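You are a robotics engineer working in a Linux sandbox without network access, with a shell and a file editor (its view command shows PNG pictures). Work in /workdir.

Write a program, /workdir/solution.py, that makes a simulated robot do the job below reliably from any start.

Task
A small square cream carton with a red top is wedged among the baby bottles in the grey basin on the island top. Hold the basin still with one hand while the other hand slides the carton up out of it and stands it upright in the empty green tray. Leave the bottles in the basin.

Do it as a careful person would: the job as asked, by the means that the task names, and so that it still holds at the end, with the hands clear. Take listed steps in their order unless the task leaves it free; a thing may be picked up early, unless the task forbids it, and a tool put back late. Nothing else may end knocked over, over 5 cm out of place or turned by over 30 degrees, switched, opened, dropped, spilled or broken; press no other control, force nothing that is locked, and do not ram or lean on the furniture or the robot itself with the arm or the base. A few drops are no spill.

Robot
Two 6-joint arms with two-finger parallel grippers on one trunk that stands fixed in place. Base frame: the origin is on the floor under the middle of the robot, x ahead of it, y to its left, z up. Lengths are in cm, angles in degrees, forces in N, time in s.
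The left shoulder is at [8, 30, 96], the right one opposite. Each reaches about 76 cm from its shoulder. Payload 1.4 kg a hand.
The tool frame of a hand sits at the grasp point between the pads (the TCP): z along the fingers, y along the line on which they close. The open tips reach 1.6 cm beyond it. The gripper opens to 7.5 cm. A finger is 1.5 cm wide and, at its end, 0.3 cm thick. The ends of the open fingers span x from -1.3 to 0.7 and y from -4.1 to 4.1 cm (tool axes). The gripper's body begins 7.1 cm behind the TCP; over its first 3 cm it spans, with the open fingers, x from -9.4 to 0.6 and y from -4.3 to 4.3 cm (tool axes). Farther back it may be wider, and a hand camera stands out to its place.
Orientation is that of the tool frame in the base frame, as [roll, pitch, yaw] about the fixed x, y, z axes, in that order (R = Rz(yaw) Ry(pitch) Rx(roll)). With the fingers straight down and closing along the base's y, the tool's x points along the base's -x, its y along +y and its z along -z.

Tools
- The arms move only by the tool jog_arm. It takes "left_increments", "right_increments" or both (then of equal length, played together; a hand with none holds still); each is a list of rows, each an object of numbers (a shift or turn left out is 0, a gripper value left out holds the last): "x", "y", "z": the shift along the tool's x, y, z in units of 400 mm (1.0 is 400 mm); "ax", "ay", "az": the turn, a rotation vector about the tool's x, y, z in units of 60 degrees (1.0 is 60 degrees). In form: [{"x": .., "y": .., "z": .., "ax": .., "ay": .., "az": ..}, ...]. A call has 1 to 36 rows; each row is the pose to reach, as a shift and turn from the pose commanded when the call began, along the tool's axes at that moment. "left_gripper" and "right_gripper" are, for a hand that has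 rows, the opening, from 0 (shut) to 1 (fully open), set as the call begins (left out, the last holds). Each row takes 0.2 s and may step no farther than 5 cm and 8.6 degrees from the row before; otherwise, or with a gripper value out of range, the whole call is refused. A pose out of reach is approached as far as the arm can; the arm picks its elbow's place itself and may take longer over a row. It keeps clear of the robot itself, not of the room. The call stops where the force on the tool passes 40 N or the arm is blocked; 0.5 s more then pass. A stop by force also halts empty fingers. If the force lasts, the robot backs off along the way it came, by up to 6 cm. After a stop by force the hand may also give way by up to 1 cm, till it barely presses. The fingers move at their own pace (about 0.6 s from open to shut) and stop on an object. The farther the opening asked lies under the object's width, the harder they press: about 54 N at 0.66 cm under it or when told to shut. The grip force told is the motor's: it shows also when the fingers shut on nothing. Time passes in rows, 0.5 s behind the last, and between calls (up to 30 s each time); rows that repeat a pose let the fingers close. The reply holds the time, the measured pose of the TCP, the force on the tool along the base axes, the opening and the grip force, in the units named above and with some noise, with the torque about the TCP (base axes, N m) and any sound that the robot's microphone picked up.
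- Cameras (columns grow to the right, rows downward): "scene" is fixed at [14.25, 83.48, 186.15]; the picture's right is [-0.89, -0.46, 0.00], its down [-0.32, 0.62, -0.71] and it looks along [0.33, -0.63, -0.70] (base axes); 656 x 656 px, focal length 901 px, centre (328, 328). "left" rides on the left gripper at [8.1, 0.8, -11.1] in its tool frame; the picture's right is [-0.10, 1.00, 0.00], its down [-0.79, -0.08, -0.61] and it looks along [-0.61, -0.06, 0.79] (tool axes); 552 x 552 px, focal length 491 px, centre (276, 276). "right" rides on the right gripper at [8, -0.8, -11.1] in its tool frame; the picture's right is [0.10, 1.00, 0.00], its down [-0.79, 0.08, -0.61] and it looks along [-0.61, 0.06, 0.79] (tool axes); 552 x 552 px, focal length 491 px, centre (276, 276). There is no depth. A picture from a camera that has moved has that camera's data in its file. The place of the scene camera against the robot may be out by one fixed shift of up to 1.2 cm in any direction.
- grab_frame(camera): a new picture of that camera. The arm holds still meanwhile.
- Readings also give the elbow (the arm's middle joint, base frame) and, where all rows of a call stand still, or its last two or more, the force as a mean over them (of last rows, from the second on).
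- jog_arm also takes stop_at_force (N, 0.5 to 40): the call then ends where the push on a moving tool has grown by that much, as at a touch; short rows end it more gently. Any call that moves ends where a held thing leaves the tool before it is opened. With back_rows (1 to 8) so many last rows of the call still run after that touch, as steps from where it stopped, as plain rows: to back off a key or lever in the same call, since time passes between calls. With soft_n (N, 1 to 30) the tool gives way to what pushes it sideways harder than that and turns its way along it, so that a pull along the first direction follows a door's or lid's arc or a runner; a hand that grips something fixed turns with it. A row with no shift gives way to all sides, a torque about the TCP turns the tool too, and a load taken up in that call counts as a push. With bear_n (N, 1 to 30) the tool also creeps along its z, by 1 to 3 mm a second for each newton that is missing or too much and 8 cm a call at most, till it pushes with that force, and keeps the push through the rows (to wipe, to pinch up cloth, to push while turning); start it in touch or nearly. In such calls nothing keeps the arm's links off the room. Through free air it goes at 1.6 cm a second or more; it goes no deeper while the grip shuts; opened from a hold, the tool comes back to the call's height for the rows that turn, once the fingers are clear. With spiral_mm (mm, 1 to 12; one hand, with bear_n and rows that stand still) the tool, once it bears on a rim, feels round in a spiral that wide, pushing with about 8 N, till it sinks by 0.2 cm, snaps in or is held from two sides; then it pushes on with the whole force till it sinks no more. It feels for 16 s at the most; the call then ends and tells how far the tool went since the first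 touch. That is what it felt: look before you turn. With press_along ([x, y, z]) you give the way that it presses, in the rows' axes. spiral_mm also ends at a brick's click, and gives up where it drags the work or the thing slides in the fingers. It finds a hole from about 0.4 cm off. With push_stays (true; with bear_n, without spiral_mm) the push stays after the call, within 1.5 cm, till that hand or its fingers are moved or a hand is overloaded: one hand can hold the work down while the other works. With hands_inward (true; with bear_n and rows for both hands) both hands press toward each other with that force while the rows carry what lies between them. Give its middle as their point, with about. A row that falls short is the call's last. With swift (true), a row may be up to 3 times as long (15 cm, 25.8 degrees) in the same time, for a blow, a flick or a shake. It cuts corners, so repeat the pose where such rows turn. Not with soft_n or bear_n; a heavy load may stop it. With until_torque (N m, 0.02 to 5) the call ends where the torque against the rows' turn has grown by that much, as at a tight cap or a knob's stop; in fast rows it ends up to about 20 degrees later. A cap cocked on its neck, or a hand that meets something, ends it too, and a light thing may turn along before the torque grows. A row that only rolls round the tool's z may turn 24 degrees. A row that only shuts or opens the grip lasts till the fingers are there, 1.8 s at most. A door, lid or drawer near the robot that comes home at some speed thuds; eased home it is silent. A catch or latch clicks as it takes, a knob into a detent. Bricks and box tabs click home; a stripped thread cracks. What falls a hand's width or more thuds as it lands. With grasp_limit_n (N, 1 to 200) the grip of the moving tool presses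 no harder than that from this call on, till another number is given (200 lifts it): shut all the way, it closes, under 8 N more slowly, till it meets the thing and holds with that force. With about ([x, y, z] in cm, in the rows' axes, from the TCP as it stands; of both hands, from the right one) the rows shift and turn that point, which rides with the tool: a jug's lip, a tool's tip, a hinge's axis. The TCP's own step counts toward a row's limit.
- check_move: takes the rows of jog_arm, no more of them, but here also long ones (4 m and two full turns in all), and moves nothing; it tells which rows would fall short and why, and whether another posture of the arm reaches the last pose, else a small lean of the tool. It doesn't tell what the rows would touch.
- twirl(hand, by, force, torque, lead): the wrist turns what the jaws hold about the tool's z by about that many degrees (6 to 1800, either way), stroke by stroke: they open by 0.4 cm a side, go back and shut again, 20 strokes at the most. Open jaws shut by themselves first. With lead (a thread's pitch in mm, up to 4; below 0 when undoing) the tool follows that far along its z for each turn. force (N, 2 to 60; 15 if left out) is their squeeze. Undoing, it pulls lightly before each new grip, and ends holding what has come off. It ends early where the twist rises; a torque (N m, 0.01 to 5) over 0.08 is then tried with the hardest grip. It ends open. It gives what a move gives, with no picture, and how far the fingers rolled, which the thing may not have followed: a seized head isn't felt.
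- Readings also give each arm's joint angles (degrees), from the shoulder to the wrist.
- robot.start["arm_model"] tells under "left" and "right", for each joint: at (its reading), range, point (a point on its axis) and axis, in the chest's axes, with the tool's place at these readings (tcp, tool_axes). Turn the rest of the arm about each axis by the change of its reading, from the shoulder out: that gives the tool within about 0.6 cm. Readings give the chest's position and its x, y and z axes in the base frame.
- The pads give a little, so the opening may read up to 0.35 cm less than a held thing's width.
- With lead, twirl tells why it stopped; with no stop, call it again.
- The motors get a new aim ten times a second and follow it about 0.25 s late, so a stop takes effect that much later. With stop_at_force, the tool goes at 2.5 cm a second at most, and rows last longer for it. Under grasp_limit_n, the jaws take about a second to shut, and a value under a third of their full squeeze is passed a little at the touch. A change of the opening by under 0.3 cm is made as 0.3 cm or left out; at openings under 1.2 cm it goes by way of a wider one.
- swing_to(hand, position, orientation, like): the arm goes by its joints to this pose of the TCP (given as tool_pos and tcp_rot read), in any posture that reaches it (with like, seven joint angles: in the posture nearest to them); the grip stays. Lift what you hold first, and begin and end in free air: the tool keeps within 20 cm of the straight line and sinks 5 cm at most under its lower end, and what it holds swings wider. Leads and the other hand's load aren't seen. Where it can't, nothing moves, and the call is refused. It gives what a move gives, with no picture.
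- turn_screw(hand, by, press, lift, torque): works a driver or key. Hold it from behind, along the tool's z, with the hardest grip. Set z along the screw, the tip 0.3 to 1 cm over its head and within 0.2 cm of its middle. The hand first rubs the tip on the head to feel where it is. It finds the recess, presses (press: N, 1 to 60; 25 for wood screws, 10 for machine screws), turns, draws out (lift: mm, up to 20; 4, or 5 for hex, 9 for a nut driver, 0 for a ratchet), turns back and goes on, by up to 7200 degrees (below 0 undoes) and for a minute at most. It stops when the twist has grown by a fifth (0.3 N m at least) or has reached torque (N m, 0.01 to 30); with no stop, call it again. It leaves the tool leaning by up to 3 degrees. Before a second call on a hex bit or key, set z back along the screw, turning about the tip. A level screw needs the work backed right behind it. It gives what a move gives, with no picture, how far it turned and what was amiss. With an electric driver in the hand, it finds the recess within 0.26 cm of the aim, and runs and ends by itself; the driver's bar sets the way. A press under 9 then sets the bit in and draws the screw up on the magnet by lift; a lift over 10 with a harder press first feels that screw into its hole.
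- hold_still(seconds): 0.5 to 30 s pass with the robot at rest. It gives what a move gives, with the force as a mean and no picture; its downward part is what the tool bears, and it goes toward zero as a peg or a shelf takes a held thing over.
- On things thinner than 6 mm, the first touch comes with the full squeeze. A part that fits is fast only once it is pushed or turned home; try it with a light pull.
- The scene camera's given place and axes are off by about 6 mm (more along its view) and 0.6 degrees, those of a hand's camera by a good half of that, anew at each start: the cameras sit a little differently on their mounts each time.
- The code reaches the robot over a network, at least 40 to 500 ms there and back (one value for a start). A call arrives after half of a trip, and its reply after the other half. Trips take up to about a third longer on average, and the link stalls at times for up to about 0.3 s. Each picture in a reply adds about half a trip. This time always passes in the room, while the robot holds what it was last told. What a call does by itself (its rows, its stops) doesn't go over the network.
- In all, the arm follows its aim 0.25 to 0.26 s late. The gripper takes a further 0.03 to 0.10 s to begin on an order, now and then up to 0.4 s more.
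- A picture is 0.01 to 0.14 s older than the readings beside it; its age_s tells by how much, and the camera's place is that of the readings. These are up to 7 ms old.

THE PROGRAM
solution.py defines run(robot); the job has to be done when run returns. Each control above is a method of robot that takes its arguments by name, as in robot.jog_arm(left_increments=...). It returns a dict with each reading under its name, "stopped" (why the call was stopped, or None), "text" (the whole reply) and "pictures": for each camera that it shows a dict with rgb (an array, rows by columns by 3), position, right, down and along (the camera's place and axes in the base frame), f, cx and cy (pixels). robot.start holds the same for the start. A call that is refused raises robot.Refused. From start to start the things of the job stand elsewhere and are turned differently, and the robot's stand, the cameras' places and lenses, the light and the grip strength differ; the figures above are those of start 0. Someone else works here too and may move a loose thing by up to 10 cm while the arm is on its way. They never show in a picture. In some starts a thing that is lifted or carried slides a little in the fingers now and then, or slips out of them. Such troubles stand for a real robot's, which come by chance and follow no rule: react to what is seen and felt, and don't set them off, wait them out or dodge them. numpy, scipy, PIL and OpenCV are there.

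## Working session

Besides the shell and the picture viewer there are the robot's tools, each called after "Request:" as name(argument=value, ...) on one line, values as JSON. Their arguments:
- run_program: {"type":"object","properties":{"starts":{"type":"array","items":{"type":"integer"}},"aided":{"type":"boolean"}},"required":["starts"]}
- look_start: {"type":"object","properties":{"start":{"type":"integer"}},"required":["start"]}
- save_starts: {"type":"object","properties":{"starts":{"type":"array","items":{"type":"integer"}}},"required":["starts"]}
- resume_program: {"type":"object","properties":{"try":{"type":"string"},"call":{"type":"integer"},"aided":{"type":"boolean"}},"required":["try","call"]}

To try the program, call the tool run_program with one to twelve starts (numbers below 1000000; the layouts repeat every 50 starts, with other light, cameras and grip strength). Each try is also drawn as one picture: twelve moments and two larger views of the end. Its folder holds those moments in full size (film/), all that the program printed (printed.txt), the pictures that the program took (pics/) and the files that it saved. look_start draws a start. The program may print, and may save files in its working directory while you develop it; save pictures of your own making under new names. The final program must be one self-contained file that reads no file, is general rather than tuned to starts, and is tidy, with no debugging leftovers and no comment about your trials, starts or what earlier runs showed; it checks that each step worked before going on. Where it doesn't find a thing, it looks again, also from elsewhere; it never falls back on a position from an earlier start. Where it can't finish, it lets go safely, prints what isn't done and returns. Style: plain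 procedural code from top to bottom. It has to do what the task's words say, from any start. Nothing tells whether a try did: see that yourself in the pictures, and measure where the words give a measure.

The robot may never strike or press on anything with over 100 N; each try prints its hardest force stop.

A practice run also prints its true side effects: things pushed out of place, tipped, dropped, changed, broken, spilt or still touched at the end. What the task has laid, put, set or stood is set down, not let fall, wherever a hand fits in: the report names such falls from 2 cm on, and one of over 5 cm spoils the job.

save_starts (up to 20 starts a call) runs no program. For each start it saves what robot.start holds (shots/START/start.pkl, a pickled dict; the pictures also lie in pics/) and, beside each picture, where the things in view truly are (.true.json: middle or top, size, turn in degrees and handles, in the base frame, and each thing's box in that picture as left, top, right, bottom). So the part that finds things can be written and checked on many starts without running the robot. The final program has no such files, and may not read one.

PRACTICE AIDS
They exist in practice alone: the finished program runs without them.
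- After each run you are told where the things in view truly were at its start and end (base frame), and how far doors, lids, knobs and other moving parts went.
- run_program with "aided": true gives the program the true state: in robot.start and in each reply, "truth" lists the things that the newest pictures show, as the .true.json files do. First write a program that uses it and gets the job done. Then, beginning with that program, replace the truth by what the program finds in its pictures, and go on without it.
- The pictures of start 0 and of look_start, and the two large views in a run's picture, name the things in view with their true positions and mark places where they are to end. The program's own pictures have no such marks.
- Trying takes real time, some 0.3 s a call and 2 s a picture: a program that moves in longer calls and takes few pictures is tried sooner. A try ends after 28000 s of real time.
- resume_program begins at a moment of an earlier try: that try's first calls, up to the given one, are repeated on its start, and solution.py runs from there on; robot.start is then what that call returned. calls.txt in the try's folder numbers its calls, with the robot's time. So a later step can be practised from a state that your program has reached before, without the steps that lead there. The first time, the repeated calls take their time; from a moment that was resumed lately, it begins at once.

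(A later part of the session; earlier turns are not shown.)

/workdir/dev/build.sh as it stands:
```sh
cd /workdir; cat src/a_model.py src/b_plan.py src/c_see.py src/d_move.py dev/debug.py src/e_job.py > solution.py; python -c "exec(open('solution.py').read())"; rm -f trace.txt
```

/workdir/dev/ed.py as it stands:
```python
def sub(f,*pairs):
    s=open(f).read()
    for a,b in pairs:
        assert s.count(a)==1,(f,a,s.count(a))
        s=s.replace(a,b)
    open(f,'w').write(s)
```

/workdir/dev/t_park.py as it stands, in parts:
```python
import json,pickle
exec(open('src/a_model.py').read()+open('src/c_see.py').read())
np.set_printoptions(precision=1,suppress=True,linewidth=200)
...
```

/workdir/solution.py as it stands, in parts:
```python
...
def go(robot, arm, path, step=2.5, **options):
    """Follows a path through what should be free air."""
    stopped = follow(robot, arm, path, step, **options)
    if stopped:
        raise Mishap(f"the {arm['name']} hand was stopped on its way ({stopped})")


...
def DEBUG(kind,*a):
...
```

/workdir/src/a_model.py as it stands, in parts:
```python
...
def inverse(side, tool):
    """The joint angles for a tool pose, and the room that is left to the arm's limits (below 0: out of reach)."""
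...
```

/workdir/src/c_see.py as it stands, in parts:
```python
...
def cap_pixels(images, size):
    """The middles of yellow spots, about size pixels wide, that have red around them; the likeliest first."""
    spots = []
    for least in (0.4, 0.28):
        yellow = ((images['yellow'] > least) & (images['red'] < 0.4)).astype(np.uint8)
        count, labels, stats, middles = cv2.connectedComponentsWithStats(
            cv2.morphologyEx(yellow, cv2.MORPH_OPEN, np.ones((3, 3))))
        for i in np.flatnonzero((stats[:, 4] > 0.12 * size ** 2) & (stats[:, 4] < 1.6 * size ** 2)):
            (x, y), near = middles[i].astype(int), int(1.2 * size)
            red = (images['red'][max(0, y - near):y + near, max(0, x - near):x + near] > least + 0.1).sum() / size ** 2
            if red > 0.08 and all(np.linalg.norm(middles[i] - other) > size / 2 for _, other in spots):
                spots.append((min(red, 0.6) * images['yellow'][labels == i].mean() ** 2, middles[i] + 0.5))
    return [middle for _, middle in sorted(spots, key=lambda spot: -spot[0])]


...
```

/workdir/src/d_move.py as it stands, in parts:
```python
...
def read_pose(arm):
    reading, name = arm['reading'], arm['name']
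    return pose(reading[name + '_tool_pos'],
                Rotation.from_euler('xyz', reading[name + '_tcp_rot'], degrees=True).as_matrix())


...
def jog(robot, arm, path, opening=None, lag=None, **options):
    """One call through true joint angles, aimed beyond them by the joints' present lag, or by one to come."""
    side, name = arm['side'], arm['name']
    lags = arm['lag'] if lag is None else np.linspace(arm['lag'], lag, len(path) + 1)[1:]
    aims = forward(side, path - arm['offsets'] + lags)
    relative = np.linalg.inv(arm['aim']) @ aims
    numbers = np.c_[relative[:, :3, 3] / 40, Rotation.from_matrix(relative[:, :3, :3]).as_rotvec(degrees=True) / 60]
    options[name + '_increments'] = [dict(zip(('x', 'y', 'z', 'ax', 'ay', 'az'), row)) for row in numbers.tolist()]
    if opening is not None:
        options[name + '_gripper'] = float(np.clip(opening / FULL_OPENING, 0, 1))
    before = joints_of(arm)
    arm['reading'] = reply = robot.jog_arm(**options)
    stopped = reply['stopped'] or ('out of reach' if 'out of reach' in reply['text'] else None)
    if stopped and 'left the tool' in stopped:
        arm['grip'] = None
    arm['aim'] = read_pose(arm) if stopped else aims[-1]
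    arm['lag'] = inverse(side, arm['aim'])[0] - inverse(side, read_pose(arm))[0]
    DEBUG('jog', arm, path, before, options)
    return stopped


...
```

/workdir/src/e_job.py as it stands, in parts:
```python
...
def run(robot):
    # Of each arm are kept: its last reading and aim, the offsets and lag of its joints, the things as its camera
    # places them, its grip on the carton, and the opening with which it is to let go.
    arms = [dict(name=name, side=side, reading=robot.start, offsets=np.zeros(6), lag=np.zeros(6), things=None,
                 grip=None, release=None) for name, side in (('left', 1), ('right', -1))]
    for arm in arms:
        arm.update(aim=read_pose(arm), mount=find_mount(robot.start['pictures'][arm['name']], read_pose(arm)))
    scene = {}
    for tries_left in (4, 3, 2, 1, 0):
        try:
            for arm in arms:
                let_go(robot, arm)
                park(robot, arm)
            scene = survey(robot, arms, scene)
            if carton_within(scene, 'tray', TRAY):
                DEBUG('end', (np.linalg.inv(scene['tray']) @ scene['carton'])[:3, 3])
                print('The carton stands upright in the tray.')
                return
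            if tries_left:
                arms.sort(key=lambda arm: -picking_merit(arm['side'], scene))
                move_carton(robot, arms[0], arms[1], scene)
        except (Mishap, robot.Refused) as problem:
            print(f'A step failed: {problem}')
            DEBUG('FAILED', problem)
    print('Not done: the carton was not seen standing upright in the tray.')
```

```bash
cd /workdir; python - <<'E'
import sys; sys.path.insert(0,'dev')
from ed import sub
sub('src/e_job.py',
('''    # Of each arm are kept: its last reading and aim, the offsets and lag of its joints, the things as its camera
    # places them, its grip on the carton, and the opening with which it is to let go.
''','''    # Of each arm are kept: its last reading and aim, the offsets and lag of its joints, its camera's mount, the
    # things as that camera places them, its grip on the carton, and the opening with which it is to let go.
'''))
E
cat > dev/final.py <<'E'
import re,ast,builtins
parts=[open(f'src/{n}.py').read().strip('\n') for n in ('a_model','b_plan','c_see','d_move','e_job')]
s='\n\n\n'.join(parts)+'\n'
s=''.join(l for l in s.splitlines(True) if not re.match(r'\s*(DEBUG\(|before = joints_of\(arm\)$)',l))
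open('solution.py','w').write(s)
t=ast.parse(s); exec(s,{})
print(len(s.splitlines()),'lines; long:',[i+1 for i,l in enumerate(s.splitlines()) if len(l)>120],'DEBUG' in s)
loads=[n.id for n in ast.walk(t) if isinstance(n,ast.Name) and isinstance(n.ctx,ast.Load)]
top=[n.name for n in t.body if isinstance(n,(ast.FunctionDef,ast.ClassDef))]+[m.id for n in t.body if isinstance(n,ast.Assign) for m in ast.walk(n) if isinstance(m,ast.Name) and isinstance(m.ctx,ast.Store)]
print('unused top:',[n for n in top if n not in loads])
for f in [n for n in t.body if isinstance(n,ast.FunctionDef)]:
    L={n.id for n in ast.walk(f) if isinstance(n,ast.Name) and isinstance(n.ctx,ast.Load)}
    S={n.id for n in ast.walk(f) if isinstance(n,ast.Name) and isinstance(n.ctx,ast.Store)}|{a.arg for a in f.args.args}
    if S-L-{'_'}: print(f.name,S-L-{'_'})
E
python dev/final.py; awk 'length>120{print FILENAME": "FNR": "$0}' solution.py; sed -n '/^# -* looking about/,$p' solution.py
```

```text
1032 lines; long: [] False
unused top: ['run']
to_island {'things'}
cap_pixels {'count'}
# ---------------------------------------------------------------- looking about

def survey(robot, arms, before):
    """Finds the things with the scene camera, and what that doesn't show with the hands' cameras."""
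    things = {name: before[name] for name in ['basin'] if name in before} | find_things(picture_from(robot, 'scene'))
    for arm, outward in [(arm, outward) for outward in (-25, 5) for arm in arms]:
        if len(things) < 3:
            go(robot, arm, inverse(arm['side'], raised(arm['side'], outward, 30, 116, 35))[0], 3, opening=FULL_OPENING)
            things = find_things(hand_picture(robot, arm)) | things
            park(robot, arm)
    if len(things) < 3:
        raise Mishap('not found: ' + ', '.join(sorted({'basin', 'carton', 'tray'} - set(things))))
    return things


def check_unmoved(robot, scene):
    picture = picture_from(robot, 'scene')
    seen = dict(tray=find_tray(picture, scene['tray']), carton=(find_basin(picture) or {}).get('carton'))
    for name, now in seen.items():
        if now is not None and np.linalg.norm((now - scene[name])[:2, 3]) > 1.5:
            raise Mishap(f'the {name} has been moved')


def follow_tray(robot, scene, things):
    """Tells whether the scene camera shows the tray in a new place; if so, moves it in both records."""
    tray = find_tray(picture_from(robot, 'scene'), scene['tray'])
    if tray is None or tray is scene['tray']:
        return False
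    things['tray'] = shift((things['tray'] - scene['tray'])[:3, 3]) @ tray
    scene['tray'] = tray
    return True


def look_at_carton(robot, arm, other, distance):
    """Puts the arm's record of the things right from close by. The basin's rim also shows the arm's offsets."""
    things = arm['things']
    for aside in (0, 20, -20):
        cap = things['carton'][:3, 3] + CAP_TOP * UP
        travel(robot, arm, plan_view(arm['side'], things, cap, balls_of(other), distance, aside), FULL_OPENING)
        if carton_within(things, 'basin', RIM):
            fit = fit_hand_view(picture_from(robot, arm['name']), arm['side'], read_pose(arm), arm['mount'], things)
            if fit:
                arm['offsets'], seen = fit
                things.update(seen, tray=shift((seen['basin'] - things['basin'])[:3, 3]) @ things['tray'])
                return
        else:
            carton = find_standing_carton(hand_picture(robot, arm), TRAY_FLOOR)
            if carton is not None:
                correction = shift((carton - things['carton'])[:3, 3] * [1, 1, 0])
                things.update(carton=carton, basin=correction @ things['basin'], tray=correction @ things['tray'])
                return
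    raise Mishap(f"the {arm['name']} hand's camera didn't find the carton")


def look_at_tray(robot, arm, other):
    """Puts the arm's record of the tray right, looking again from elsewhere till a picture bears it out."""
    things = arm['things']
    for aside in (0, 20, -20):
        expected = things['tray'][:3, 3]
        travel(robot, arm, plan_view(arm['side'], things, expected + TRAY_FLOOR * UP, balls_of(other), 32, aside),
               FULL_OPENING)
        tray = find_tray(hand_picture(robot, arm))
        if tray is not None:
            things['tray'] = tray
            if np.linalg.norm(tray[:3, 3] - expected) < 3:
                return


# ---------------------------------------------------------------- the job

def holds_carton(arm):
    return arm['grip'] is not None and abs(width_of(arm) - arm['grip']['width']) < 0.8


def hold_basin(robot, arm, other, scene):
    look_at_carton(robot, arm, other, 26)
    pinch = plan_hold(arm['side'], arm['things'])
    travel(robot, arm, backed_off(pinch), BY_RIM['opening'])
    settle(robot, arm, backed_off(pinch), 0.4)
    check_unmoved(robot, scene)
    arm['release'] = BY_RIM['opening']
    go(robot, arm, straight(arm, pinch), 1.2)
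    settle(robot, arm, pinch, 0.3)
    set_grip(robot, arm, 0, grasp_limit_n=BY_RIM['force'])
    if not 0.2 < width_of(arm) < 3.2:
        raise Mishap("the basin's rim wasn't caught")


def grip_carton(robot, arm, grip):
    """Lowers the fingers around the carton's body, or beside its cap till they rest on its top, and shuts them."""
    goal, depth = grip['pose'], grip['depth']
    travel(robot, arm, above(goal, depth + 3.5), grip['opening'])
    settle(robot, arm, above(goal, depth + 3.5), 0.4)
    arm['release'] = grip['opening']
    go(robot, arm, straight(arm, above(goal, depth + 0.8)), 0.8)
    settle(robot, arm, above(goal, depth + 0.8), 0.25)
    if depth:
        go(robot, arm, straight(arm, goal), 0.7)
    else:
        set_grip(robot, arm, grip['width'] + 1.2)
        for push in (0.4, 1.0, 1.6):
            go(robot, arm, inverse(arm['side'], shift(-push * UP) @ goal)[0], 0.5)
            if push > 0.5 and pose_of(arm)[2, 3] > goal[2, 3] - push + 0.45:
                break
    if pose_of(arm)[2, 3] < goal[2, 3] + 1:
        set_grip(robot, arm, 0, grasp_limit_n=grip['force'])
        arm['grip'] = dict(grip, pose=pose_of(arm))


def lift_carton(robot, arm, other):
    """Grips the carton and slides it up clear of its neighbours, anew if it is missed or slips."""
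    side, things, ways = arm['side'], arm['things'], (BY_BODY, BY_CAP)
    for _ in range(6):
        look_at_carton(robot, arm, other, 20)
        grip_carton(robot, arm, plan_pick(side, things, ways, balls_of(other)))
        if holds_carton(arm):
            lift = plan_lift(side, things, arm['grip'], pose_of(arm))
            stopped = jog(robot, arm, np.linspace(lift[0], lift[1], 6), lag=LOAD_SAG)
            if (stopped or follow(robot, arm, lift[2:], 1.5, rows_a_call=7)) and holds_carton(arm):
                raise Mishap("the carton doesn't come up")
        else:
            ways = (BY_CAP,)
        if holds_carton(arm):
            return
        print('The carton is not in the hand; gripping it again.')
        let_go(robot, arm)
    raise Mishap("the carton can't be kept in the hand")


def set_down(robot, arm, path):
    """Lowers the carton along a path till it bears its own weight. False if it meets something well before the end."""
    end = forward(arm['side'], path[-1])
    if len(path) > 3:
        go(robot, arm, path[:-2], 1.2)
        if pose_of(arm)[2, 3] > end[2, 3] + 3.8:
            return False
    goal = inverse(arm['side'], shift(-0.3 * UP) @ end)[0]
    go(robot, arm, goal, 0.7)
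    jog(robot, arm, np.array([goal] * 8), lag=np.zeros(6))
    return True


def place_carton(robot, arm, other, scene):
    """Takes the carton over the tray, wherever that is by then, and stands it there."""
    side, things, lower = arm['side'], arm['things'], None
    for _ in range(6):
        if not holds_carton(arm):
            raise Mishap('the carton has left the hand')
        if follow_tray(robot, scene, things) or lower is None:
            across, lower = plan_placing(side, things, arm['grip'], joints_of(arm))
            if gap(balls_of(other), arm_balls(side, np.r_[across[::3], lower[::3]], FULL_OPENING))[0] < 3:
                let_go(robot, other)
                park(robot, other)
            go(robot, arm, np.r_[across, lower[:-HOVER]], 2, rows_a_call=14)
        elif set_down(robot, arm, lower[-HOVER:]):
            things['carton'] = pose_of(arm) @ np.linalg.inv(arm['grip']['pose']) @ things['carton']
            arm['grip'] = None
            return
        else:
            jog(robot, arm, np.linspace(joints_of(arm), lower[-HOVER - 1], 12), lag=LOAD_SAG)
            break
    raise Mishap("the carton can't be set down in the tray")


def put_back(robot, arm):
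    """Returns the carton to where it was gripped."""
    side, things, grip = arm['side'], arm['things'], arm['grip']
    lift = plan_lift(side, things, grip, grip['pose'])
    away = np.linalg.norm((forward(side, lift) - pose_of(arm))[:, :3, 3], axis=1)
    if away.min() > 3:
        go(robot, arm, plan_across(side, things, grip, joints_of(arm), lift[-1]), 2, rows_a_call=14)
    set_down(robot, arm, lift[-1 if away.min() > 3 else away.argmin()::-1])


def let_go(robot, arm):
    """Opens the hand and draws it back from what it was at; a carton that it still carries is first put back."""
    if holds_carton(arm):
        put_back(robot, arm)
    arm['grip'] = None
    if arm['release']:
        set_grip(robot, arm, arm['release'])
        if width_of(arm) < arm['release'] - 1:
            raise Mishap(f"the {arm['name']} hand didn't open")
        arm['release'] = None
        go(robot, arm, straight(arm, backed_off(pose_of(arm))), 1.5)


def move_carton(robot, picker, holder, scene):
    picker['things'], holder['things'] = dict(scene), dict(scene)
    look_at_carton(robot, picker, holder, 22)
    look_at_tray(robot, picker, holder)
    park(robot, picker)
    check_unmoved(robot, scene)
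    if carton_within(scene, 'basin', RIM):
        hold_basin(robot, holder, picker, scene)
    lift_carton(robot, picker, holder)
    place_carton(robot, picker, holder, scene)


def run(robot):
    # Of each arm are kept: its last reading and aim, the offsets and lag of its joints, its camera's mount, the
    # things as that camera places them, its grip on the carton, and the opening with which it is to let go.
    arms = [dict(name=name, side=side, reading=robot.start, offsets=np.zeros(6), lag=np.zeros(6), things=None,
                 grip=None, release=None) for name, side in (('left', 1), ('right', -1))]
    for arm in arms:
        arm.update(aim=read_pose(arm), mount=find_mount(robot.start['pictures'][arm['name']], read_pose(arm)))
    scene = {}
    for tries_left in (4, 3, 2, 1, 0):
        try:
            for arm in arms:
                let_go(robot, arm)
                park(robot, arm)
            scene = survey(robot, arms, scene)
            if carton_within(scene, 'tray', TRAY):
                print('The carton stands upright in the tray.')
                return
            if tries_left:
                arms.sort(key=lambda arm: -picking_merit(arm['side'], scene))
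                move_carton(robot, arms[0], arms[1], scene)
        except (Mishap, robot.Refused) as problem:
            print(f'A step failed: {problem}')
    print('Not done: the carton was not seen standing upright in the tray.')
```

```bash
cd /workdir; python - <<'E'
import sys; sys.path.insert(0,'dev')
from ed import sub
sub('src/d_move.py',
("""    if stopped and 'left the tool' in stopped:
        arm['grip'] = None
    arm['aim'] = read_pose(arm) if stopped else aims[-1]
    arm['lag'] = inverse(side, arm['aim'])[0] - inverse(side, read_pose(arm))[0]
""","""    arm['aim'] = read_pose(arm) if stopped else aims[-1]
    if stopped:
        arm['reading'] = robot.hold_still(seconds=1)    # the fingers show only by then whether they have lost a thing
    arm['lag'] = inverse(side, arm['aim'])[0] - inverse(side, read_pose(arm))[0]
"""))
sub('src/c_see.py',("count, labels, stats, middles = cv2.connectedComponentsWithStats(\n","_, labels, stats, middles = cv2.connectedComponentsWithStats(\n"))
E
python dev/final.py; mkdir -p dev/v3; cp src/*.py dev/v3/
```

```text
1032 lines; long: [] False
unused top: ['run']
to_island {'things'}
```

Request:
run_program(starts=[152,124,104,113,121,130,132,136,137,139,103,128])

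```text
start 152: the program ran to its end; ended at 120 s after 53 calls; force stops 0; side effects: none; picture: runs/019_start152/film.png
truly, at the start (base frame, cm): bottle basin middle [55.5, 11.7, 97.1], turned -135.0 degrees; light cream carton middle [53.0, 2.8, 97.9], turned 135.0 degrees; tablet tray top [63.9, -21.1, 90.9], turned 13.0 degrees; tablet tray middle [63.9, -21.1, 93.0], turned 13.0 degrees; baby bottle middle [57.9, 21.4, 99.4], turned 135.0 degrees; baby bottle middle [52.3, 16.6, 98.8], turned -165.0 degrees; bottle teat ring middle [57.9, 21.4, 108.8], turned 135.0 degrees; collapsible tub middle [55.5, 11.7, 93.0], turned -135.0 degrees; bottle cover middle [58.1, 13.6, 93.6], turned 135.0 degrees; baby bottle middle [46.7, 8.5, 100.0], turned -105.0 degrees; bottle teat ring middle [53.7, 9.5, 94.0], turned 135.0 degrees; lid middle [53.0, 2.8, 104.4], turned 135.0 degrees; baby bottle middle [64.1, 12.4, 96.8], turned -45.0 degrees; bottle teat ring middle [59.0, 6.4, 94.0], turned 135.0 degrees
truly, at the end (base frame, cm): bottle basin middle [55.7, 11.5, 97.1], turned -134.0 degrees; light cream carton middle [65.2, -21.0, 97.5], turned 97.0 degrees; bottle teat ring middle [58.1, 21.3, 108.8], turned 136.0 degrees; baby bottle middle [52.4, 16.4, 98.8], turned -165.0 degrees; baby bottle middle [58.1, 21.3, 99.4], turned 136.0 degrees
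The carton is not in the hand; gripping it again.
The carton stands upright in the tray.

start 124: the program ran to its end; ended at 117 s after 53 calls; force stops 0; side effects: none; picture: runs/019_start124/film.png
truly, at the start (base frame, cm): bottle basin middle [52.6, 7.5, 97.1], turned -135.0 degrees; light cream carton middle [50.1, -1.3, 97.9], turned 135.0 degrees; tablet tray top [67.5, -15.8, 90.9], turned 69.0 degrees; baby bottle middle [55.0, 17.3, 99.4], turned 135.0 degrees; tablet tray middle [67.5, -15.8, 93.0], turned 69.0 degrees; baby bottle middle [49.4, 12.4, 98.8], turned -165.0 degrees; foil box middle [53.7, 19.8, 69.2], turned 135.0 degrees; lid middle [50.1, -1.3, 104.4], turned 135.0 degrees; bottle teat ring middle [55.0, 17.3, 108.8], turned 135.0 degrees; bottle cover middle [55.2, 9.5, 93.6], turned 135.0 degrees; baby bottle middle [43.8, 4.3, 100.0], turned -105.0 degrees; collapsible tub middle [52.6, 7.5, 93.0], turned -135.0 degrees; bottle teat ring middle [56.1, 2.3, 94.0], turned 135.0 degrees; bottle teat ring middle [50.8, 5.3, 94.0], turned 135.0 degrees; baby bottle middle [61.2, 8.2, 96.8], turned -45.0 degrees
truly, at the end (base frame, cm): bottle basin middle [52.8, 7.5, 97.1], turned -134.0 degrees; light cream carton middle [68.1, -15.4, 97.5], turned 102.0 degrees; bottle teat ring middle [55.1, 17.3, 108.8], turned 136.0 degrees; baby bottle middle [49.4, 12.4, 98.8], turned -164.0 degrees
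The carton is not in the hand; gripping it again.
The carton stands upright in the tray.

start 104: the program ran to its end; ended at 107 s after 43 calls; force stops 0; side effects: none; picture: runs/019_start104/film.png
truly, at the start (base frame, cm): bottle basin middle [57.5, 11.7, 97.1], turned 180.0 degrees; light cream carton middle [49.5, 7.2, 97.9], turned 90.0 degrees; tablet tray top [40.9, -22.5, 90.9], turned -151.0 degrees; baby bottle middle [49.0, 15.7, 100.0], turned -150.0 degrees; lid middle [49.5, 7.2, 104.4], turned 90.0 degrees; tablet tray middle [40.9, -22.5, 93.0], turned -151.0 degrees; baby bottle middle [58.7, 17.5, 98.8], turned 150.0 degrees; bottle teat ring middle [54.7, 11.4, 94.0], turned 90.0 degrees; collapsible tub middle [57.5, 11.7, 93.0], turned 180.0 degrees; bottle cover middle [60.7, 11.3, 93.6], turned 90.0 degrees; bottle teat ring middle [56.3, 5.5, 94.0], turned 90.0 degrees; bottle teat ring middle [66.1, 16.9, 108.8], turned 90.0 degrees; baby bottle middle [66.1, 16.9, 99.4], turned 90.0 degrees; baby bottle middle [64.1, 6.1, 96.8], turned -90.0 degrees
truly, at the end (base frame, cm): bottle basin middle [57.5, 11.6, 97.1], turned -180.0 degrees; light cream carton middle [41.0, -22.7, 97.5], turned 102.0 degrees; tablet tray top [40.9, -22.5, 90.9], turned -151.0 degrees; lid middle [41.0, -22.7, 104.0], turned 102.0 degrees; tablet tray middle [40.9, -22.5, 93.0], turned -151.0 degrees; baby bottle middle [49.0, 15.6, 100.0], turned -150.0 degrees
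The carton stands upright in the tray.

start 113: the program ran to its end; ended at 98 s after 45 calls; force stops 0; side effects: none; picture: runs/019_start113/film.png
truly, at the start (base frame, cm): bottle basin middle [57.5, 12.5, 97.1], turned 180.0 degrees; light cream carton middle [49.5, 8.0, 97.9], turned 90.0 degrees; tablet tray top [42.2, -14.2, 90.9], turned 167.0 degrees; baby bottle middle [49.0, 16.5, 100.0], turned -150.0 degrees; lid middle [49.5, 8.0, 104.4], turned 90.0 degrees; baby bottle middle [58.7, 18.3, 98.8], turned 150.0 degrees; bottle teat ring middle [54.7, 12.2, 94.0], turned 90.0 degrees; collapsible tub middle [57.5, 12.5, 93.0], turned 180.0 degrees; bottle cover middle [60.7, 12.1, 93.6], turned 90.0 degrees; bottle teat ring middle [66.1, 17.7, 108.8], turned 90.0 degrees; baby bottle middle [66.1, 17.7, 99.4], turned 90.0 degrees; tablet tray middle [42.2, -14.2, 93.0], turned 167.0 degrees; baby bottle middle [64.1, 6.9, 96.8], turned -90.0 degrees
truly, at the end (base frame, cm): bottle basin middle [57.5, 12.5, 97.1], turned 180.0 degrees; light cream carton middle [42.3, -13.8, 97.5], turned 109.0 degrees; tablet tray top [42.2, -14.2, 90.9], turned 167.0 degrees; lid middle [42.3, -13.8, 104.0], turned 109.0 degrees; baby bottle middle [49.0, 16.5, 100.0], turned -150.0 degrees; tablet tray middle [42.2, -14.2, 93.0], turned 167.0 degrees
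The carton stands upright in the tray.

start 121: the program ran to its end; ended at 132 s after 56 calls; force stops 0; side effects: none; picture: runs/019_start121/film.png
truly, at the start (base frame, cm): bottle basin middle [57.5, 12.1, 97.1], turned 180.0 degrees; light cream carton middle [49.5, 7.6, 97.9], turned 90.0 degrees; tablet tray top [44.9, -16.8, 90.9], turned -27.0 degrees; baby bottle middle [49.0, 16.1, 100.0], turned -150.0 degrees; lid middle [49.5, 7.6, 104.4], turned 90.0 degrees; baby bottle middle [58.7, 17.9, 98.8], turned 150.0 degrees; bottle teat ring middle [54.7, 11.8, 94.0], turned 90.0 degrees; collapsible tub middle [57.5, 12.1, 93.0], turned 180.0 degrees; bottle cover middle [60.7, 11.7, 93.6], turned 90.0 degrees; bottle teat ring middle [56.3, 5.9, 94.0], turned 90.0 degrees; baby bottle middle [66.1, 17.3, 99.4], turned 90.0 degrees; bottle teat ring middle [66.1, 17.3, 108.8], turned 90.0 degrees; tablet tray middle [44.9, -16.8, 93.0], turned -27.0 degrees; baby bottle middle [64.1, 6.5, 96.8], turned -90.0 degrees
truly, at the end (base frame, cm): bottle basin middle [57.5, 12.1, 97.1], turned 180.0 degrees; light cream carton middle [43.0, -15.3, 97.5], turned 68.0 degrees; tablet tray top [44.9, -16.8, 90.9], turned -27.0 degrees; lid middle [43.0, -15.3, 104.0], turned 68.0 degrees; baby bottle middle [49.0, 16.1, 100.0], turned -150.0 degrees; tablet tray middle [44.9, -16.8, 93.0], turned -27.0 degrees
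The carton is not in the hand; gripping it again.
The carton stands upright in the tray.

start 130: the program ran to its end; ended at 104 s after 45 calls; force stops 0; side effects: none; picture: runs/019_start130/film.png
truly, at the start (base frame, cm): bottle basin middle [57.5, 12.8, 97.1], turned 180.0 degrees; light cream carton middle [49.5, 8.3, 97.9], turned 90.0 degrees; tablet tray top [38.1, -16.5, 90.9], turned 63.0 degrees; baby bottle middle [49.0, 16.8, 100.0], turned -150.0 degrees; lid middle [49.5, 8.3, 104.4], turned 90.0 degrees; baby bottle middle [58.7, 18.6, 98.8], turned 150.0 degrees; bottle teat ring middle [54.7, 12.5, 94.0], turned 90.0 degrees; collapsible tub middle [57.5, 12.8, 93.0], turned 180.0 degrees; tablet tray middle [38.1, -16.5, 93.0], turned 63.0 degrees; bottle cover middle [60.7, 12.4, 93.6], turned 90.0 degrees; bottle teat ring middle [56.3, 6.6, 94.0], turned 90.0 degrees; bottle teat ring middle [66.1, 18.0, 108.8], turned 90.0 degrees; baby bottle middle [66.1, 18.0, 99.4], turned 90.0 degrees; baby bottle middle [64.1, 7.2, 96.8], turned -90.0 degrees
truly, at the end (base frame, cm): bottle basin middle [57.5, 12.8, 97.1], turned 180.0 degrees; light cream carton middle [38.0, -16.3, 97.5], turned 109.0 degrees; lid middle [38.0, -16.3, 104.0], turned 109.0 degrees; tablet tray middle [38.1, -16.5, 93.0], turned 63.0 degrees; baby bottle middle [49.0, 16.8, 100.0], turned -150.0 degrees
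The carton stands upright in the tray.

start 132: the program ran to its end; ended at 100 s after 44 calls; force stops 0; side effects: none; picture: runs/019_start132/film.png
truly, at the start (base frame, cm): bottle basin middle [44.8, 15.3, 97.1], turned -135.0 degrees; light cream carton middle [42.4, 6.4, 97.9], turned 135.0 degrees; tablet tray top [59.4, -11.3, 90.9], turned 173.0 degrees; baby bottle middle [41.6, 20.2, 98.8], turned -165.0 degrees; baby bottle middle [47.2, 25.0, 99.4], turned 135.0 degrees; tablet tray middle [59.4, -11.3, 93.0], turned 173.0 degrees; collapsible tub middle [44.8, 15.3, 93.0], turned -135.0 degrees; bottle cover middle [47.4, 17.3, 93.6], turned 135.0 degrees; baby bottle middle [36.0, 12.1, 100.0], turned -105.0 degrees; bottle teat ring middle [43.1, 13.1, 94.0], turned 135.0 degrees; bottle teat ring middle [47.2, 25.0, 108.8], turned 135.0 degrees; baby bottle middle [53.5, 16.0, 96.8], turned -45.0 degrees; bottle teat ring middle [48.4, 10.0, 94.0], turned 135.0 degrees; lid middle [42.4, 6.4, 104.4], turned 135.0 degrees; foil box middle [57.3, 16.3, 69.2], turned 135.0 degrees
truly, at the end (base frame, cm): bottle basin middle [45.0, 15.2, 97.1], turned -135.0 degrees; light cream carton middle [60.3, -11.6, 97.5], turned 110.0 degrees; tablet tray top [59.4, -11.3, 90.9], turned 173.0 degrees; bottle teat ring middle [47.3, 24.9, 108.8], turned 135.0 degrees; baby bottle middle [41.7, 20.1, 98.8], turned -165.0 degrees; baby bottle middle [47.3, 24.9, 99.4], turned 135.0 degrees; baby bottle middle [36.1, 11.9, 100.0], turned -105.0 degrees; bottle cover middle [47.5, 17.2, 93.6], turned 135.0 degrees; bottle teat ring middle [43.2, 13.0, 94.0], turned 135.0 degrees; collapsible tub middle [44.8, 15.3, 93.0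], turned -135.0 degrees
The carton stands upright in the tray.

start 136: the program ran to its end; ended at 109 s after 42 calls; force stops 0; side effects: none; picture: runs/019_start136/film.png
truly, at the start (base frame, cm): bottle basin middle [46.6, 13.5, 97.1], turned -135.0 degrees; light cream carton middle [44.1, 4.7, 97.9], turned 135.0 degrees; tablet tray top [58.0, -23.2, 90.9], turned 130.0 degrees; baby bottle middle [49.0, 23.3, 99.4], turned 135.0 degrees; baby bottle middle [43.3, 18.5, 98.8], turned -165.0 degrees; tablet tray middle [58.0, -23.2, 93.0], turned 130.0 degrees; bottle cover middle [49.1, 15.5, 93.6], turned 135.0 degrees; bottle teat ring middle [49.0, 23.3, 108.8], turned 135.0 degrees; collapsible tub middle [46.6, 13.5, 93.0], turned -135.0 degrees; bottle teat ring middle [44.8, 11.3, 94.0], turned 135.0 degrees; baby bottle middle [37.8, 10.3, 100.0], turned -105.0 degrees; baby bottle middle [55.2, 14.2, 96.8], turned -45.0 degrees; bottle teat ring middle [50.1, 8.3, 94.0], turned 135.0 degrees; lid middle [44.1, 4.7, 104.4], turned 135.0 degrees
truly, at the end (base frame, cm): bottle basin middle [47.0, 13.2, 97.1], turned -134.0 degrees; light cream carton middle [59.3, -23.8, 97.5], turned 97.0 degrees; tablet tray top [58.0, -23.2, 90.9], turned 130.0 degrees; bottle teat ring middle [49.3, 23.0, 108.8], turned 136.0 degrees; baby bottle middle [43.6, 18.1, 98.8], turned -164.0 degrees; baby bottle middle [49.2, 23.0, 99.4], turned 136.0 degrees; baby bottle middle [38.0, 10.1, 100.0], turned -105.0 degrees; lid middle [59.3, -23.8, 104.0], turned 97.0 degrees
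The carton stands upright in the tray.

start 137: the program ran to its end; ended at 95 s after 40 calls; force stops 0; side effects: none; picture: runs/019_start137/film.png
truly, at the start (base frame, cm): bottle basin middle [48.7, 16.2, 97.1], turned -135.0 degrees; light cream carton middle [46.2, 7.4, 97.9], turned 135.0 degrees; tablet tray top [65.8, -8.5, 90.9], turned -63.0 degrees; baby bottle middle [45.5, 21.1, 98.8], turned -165.0 degrees; baby bottle middle [51.1, 26.0, 99.4], turned 135.0 degrees; baby bottle middle [39.9, 13.0, 100.0], turned -105.0 degrees; collapsible tub middle [48.7, 16.2, 93.0], turned -135.0 degrees; bottle cover middle [51.3, 18.2, 93.6], turned 135.0 degrees; bottle teat ring middle [47.0, 14.0, 94.0], turned 135.0 degrees; bottle teat ring middle [51.1, 26.0, 108.8], turned 135.0 degrees; tablet tray middle [65.8, -8.5, 93.0], turned -63.0 degrees; bottle teat ring middle [52.3, 11.0, 94.0], turned 135.0 degrees; baby bottle middle [57.3, 16.9, 96.8], turned -45.0 degrees; lid middle [46.2, 7.4, 104.4], turned 135.0 degrees
truly, at the end (base frame, cm): bottle basin middle [48.7, 16.3, 97.1], turned -135.0 degrees; light cream carton middle [65.3, -5.7, 97.5], turned 110.0 degrees; bottle teat ring middle [51.0, 26.0, 108.8], turned 135.0 degrees; baby bottle middle [45.4, 21.2, 98.8], turned -165.0 degrees; baby bottle middle [51.0, 26.0, 99.4], turned 135.0 degrees; baby bottle middle [39.8, 13.0, 100.0], turned -105.0 degrees; bottle teat ring middle [46.9, 14.1, 94.0], turned 135.0 degrees
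The carton stands upright in the tray.

start 139: the program ran to its end; ended at 106 s after 42 calls; force stops 0; side effects: none; picture: runs/019_start139/film.png
truly, at the start (base frame, cm): bottle basin middle [47.0, 13.1, 97.1], turned -135.0 degrees; light cream carton middle [44.5, 4.2, 97.9], turned 135.0 degrees; tablet tray top [62.6, -18.7, 90.9], turned 28.0 degrees; baby bottle middle [49.4, 22.8, 99.4], turned 135.0 degrees; tablet tray middle [62.6, -18.7, 93.0], turned 28.0 degrees; baby bottle middle [43.8, 18.0, 98.8], turned -165.0 degrees; bottle cover middle [49.6, 15.1, 93.6], turned 135.0 degrees; bottle teat ring middle [49.4, 22.8, 108.8], turned 135.0 degrees; collapsible tub middle [47.0, 13.1, 93.0], turned -135.0 degrees; bottle teat ring middle [45.3, 10.9, 94.0], turned 135.0 degrees; baby bottle middle [38.2, 9.9, 100.0], turned -105.0 degrees; baby bottle middle [55.6, 13.8, 96.8], turned -45.0 degrees; bottle teat ring middle [50.6, 7.8, 94.0], turned 135.0 degrees; foil box middle [57.3, 16.3, 69.2], turned 135.0 degrees; lid middle [44.5, 4.2, 104.4], turned 135.0 degrees
truly, at the end (base frame, cm): bottle basin middle [47.0, 13.2, 97.1], turned -135.0 degrees; light cream carton middle [63.4, -18.4, 97.5], turned 100.0 degrees; bottle teat ring middle [49.3, 22.9, 108.8], turned 135.0 degrees; baby bottle middle [43.7, 18.1, 98.8], turned -165.0 degrees; baby bottle middle [49.3, 22.9, 99.4], turned 135.0 degrees; baby bottle middle [38.1, 10.0, 100.0], turned -105.0 degrees; bottle cover middle [49.5, 15.2, 93.6], turned 135.0 degrees; bottle teat ring middle [45.2, 11.0, 94.0], turned 135.0 degrees
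The carton stands upright in the tray.

start 103: the program ran to its end; ended at 108 s after 43 calls; force stops 0; side effects: none; picture: runs/019_start103/film.png
truly, at the start (base frame, cm): bottle basin middle [51.8, -12.0, 97.1], turned 0.0 degrees; light cream carton middle [59.8, -7.5, 97.9], turned -90.0 degrees; tablet tray top [62.0, 16.4, 90.9], turned 2.0 degrees; baby bottle middle [50.6, -17.8, 98.8], turned -30.0 degrees; bottle teat ring middle [43.2, -17.2, 108.8], turned -90.0 degrees; collapsible tub middle [51.8, -12.0, 93.0], turned 0.0 degrees; bottle teat ring middle [54.6, -11.7, 94.0], turned -90.0 degrees; baby bottle middle [60.3, -16.0, 100.0], turned 30.0 degrees; baby bottle middle [45.2, -6.4, 96.8], turned 90.0 degrees; foil box middle [48.0, -11.0, 69.2], turned -90.0 degrees; wax paper box middle [48.0, 35.0, 75.5], turned -90.0 degrees; snack bags box middle [45.0, 60.0, 73.4], turned -90.0 degrees; lid middle [59.8, -7.5, 104.4], turned -90.0 degrees; small basket middle [48.5, 35.5, 69.7], turned -90.0 degrees; child lock middle [34.0, 29.5, 63.5], turned to 0.0 degrees (shut 0.0, open 90.0)
truly, at the end (base frame, cm): bottle basin middle [51.5, -11.9, 97.1], turned 0.0 degrees; light cream carton middle [60.3, 16.0, 97.5], turned -44.0 degrees; bottle teat ring middle [43.0, -17.2, 108.8], turned -90.0 degrees; baby bottle middle [43.0, -17.2, 99.4], turned -90.0 degrees; baby bottle middle [50.4, -17.7, 98.8], turned -30.0 degrees
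truly, parts that move: child lock turns from 0 (shut) to 90 (open) degrees: 0 at the start, 0 to 0 on the way, 0 at the end
The carton stands upright in the tray.

start 128: the program ran to its end; ended at 108 s after 45 calls; force stops 0; side effects: none; picture: runs/019_start128/film.png
truly, at the start (base frame, cm): bottle basin middle [57.5, -8.9, 97.1], turned 0.0 degrees; light cream carton middle [65.5, -4.4, 97.9], turned -90.0 degrees; tablet tray top [67.9, 22.5, 90.9], turned 167.0 degrees; baby bottle middle [48.9, -14.1, 99.4], turned -90.0 degrees; baby bottle middle [56.3, -14.7, 98.8], turned -30.0 degrees; bottle teat ring middle [48.9, -14.1, 108.8], turned -90.0 degrees; tea candles box middle [48.0, 35.0, 79.7], turned -78.0 degrees; bottle cover middle [54.3, -8.5, 93.6], turned -90.0 degrees; foil box middle [48.0, -11.0, 69.2], turned -90.0 degrees; collapsible tub middle [57.5, -8.9, 93.0], turned 0.0 degrees; wax paper box middle [48.0, 35.0, 75.5], turned -90.0 degrees; bottle teat ring middle [60.3, -8.6, 94.0], turned -90.0 degrees; snack bags box middle [45.0, 60.0, 73.4], turned -90.0 degrees; baby bottle middle [50.9, -3.3, 96.8], turned 90.0 degrees; baby bottle middle [66.0, -12.9, 100.0], turned 30.0 degrees; bottle teat ring middle [58.7, -2.7, 94.0], turned -90.0 degrees
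truly, at the end (base frame, cm): bottle basin middle [57.3, -8.9, 97.1], turned 0.0 degrees; light cream carton middle [66.9, 22.6, 97.5], turned -33.0 degrees; tablet tray top [67.9, 22.5, 90.9], turned 167.0 degrees; bottle teat ring middle [48.7, -14.0, 108.8], turned -90.0 degrees; baby bottle middle [48.7, -14.0, 99.4], turned -90.0 degrees
The carton stands upright in the tray.
```

```bash
cd /workdir && wc -l solution.py && grep -c DEBUG solution.py; md5sum solution.py; ls runs | tail -15; python -c "import ast;ast.parse(open('solution.py').read());print('ok')"
```

```text
1032 solution.py
0
5ca28191a98627fef65f95eccaf36400  solution.py
018_start138
018_start51
018_start52
019_start103
019_start104
019_start113
019_start121
019_start124
019_start128
019_start130
019_start132
019_start136
019_start137
019_start139
019_start152
ok
```

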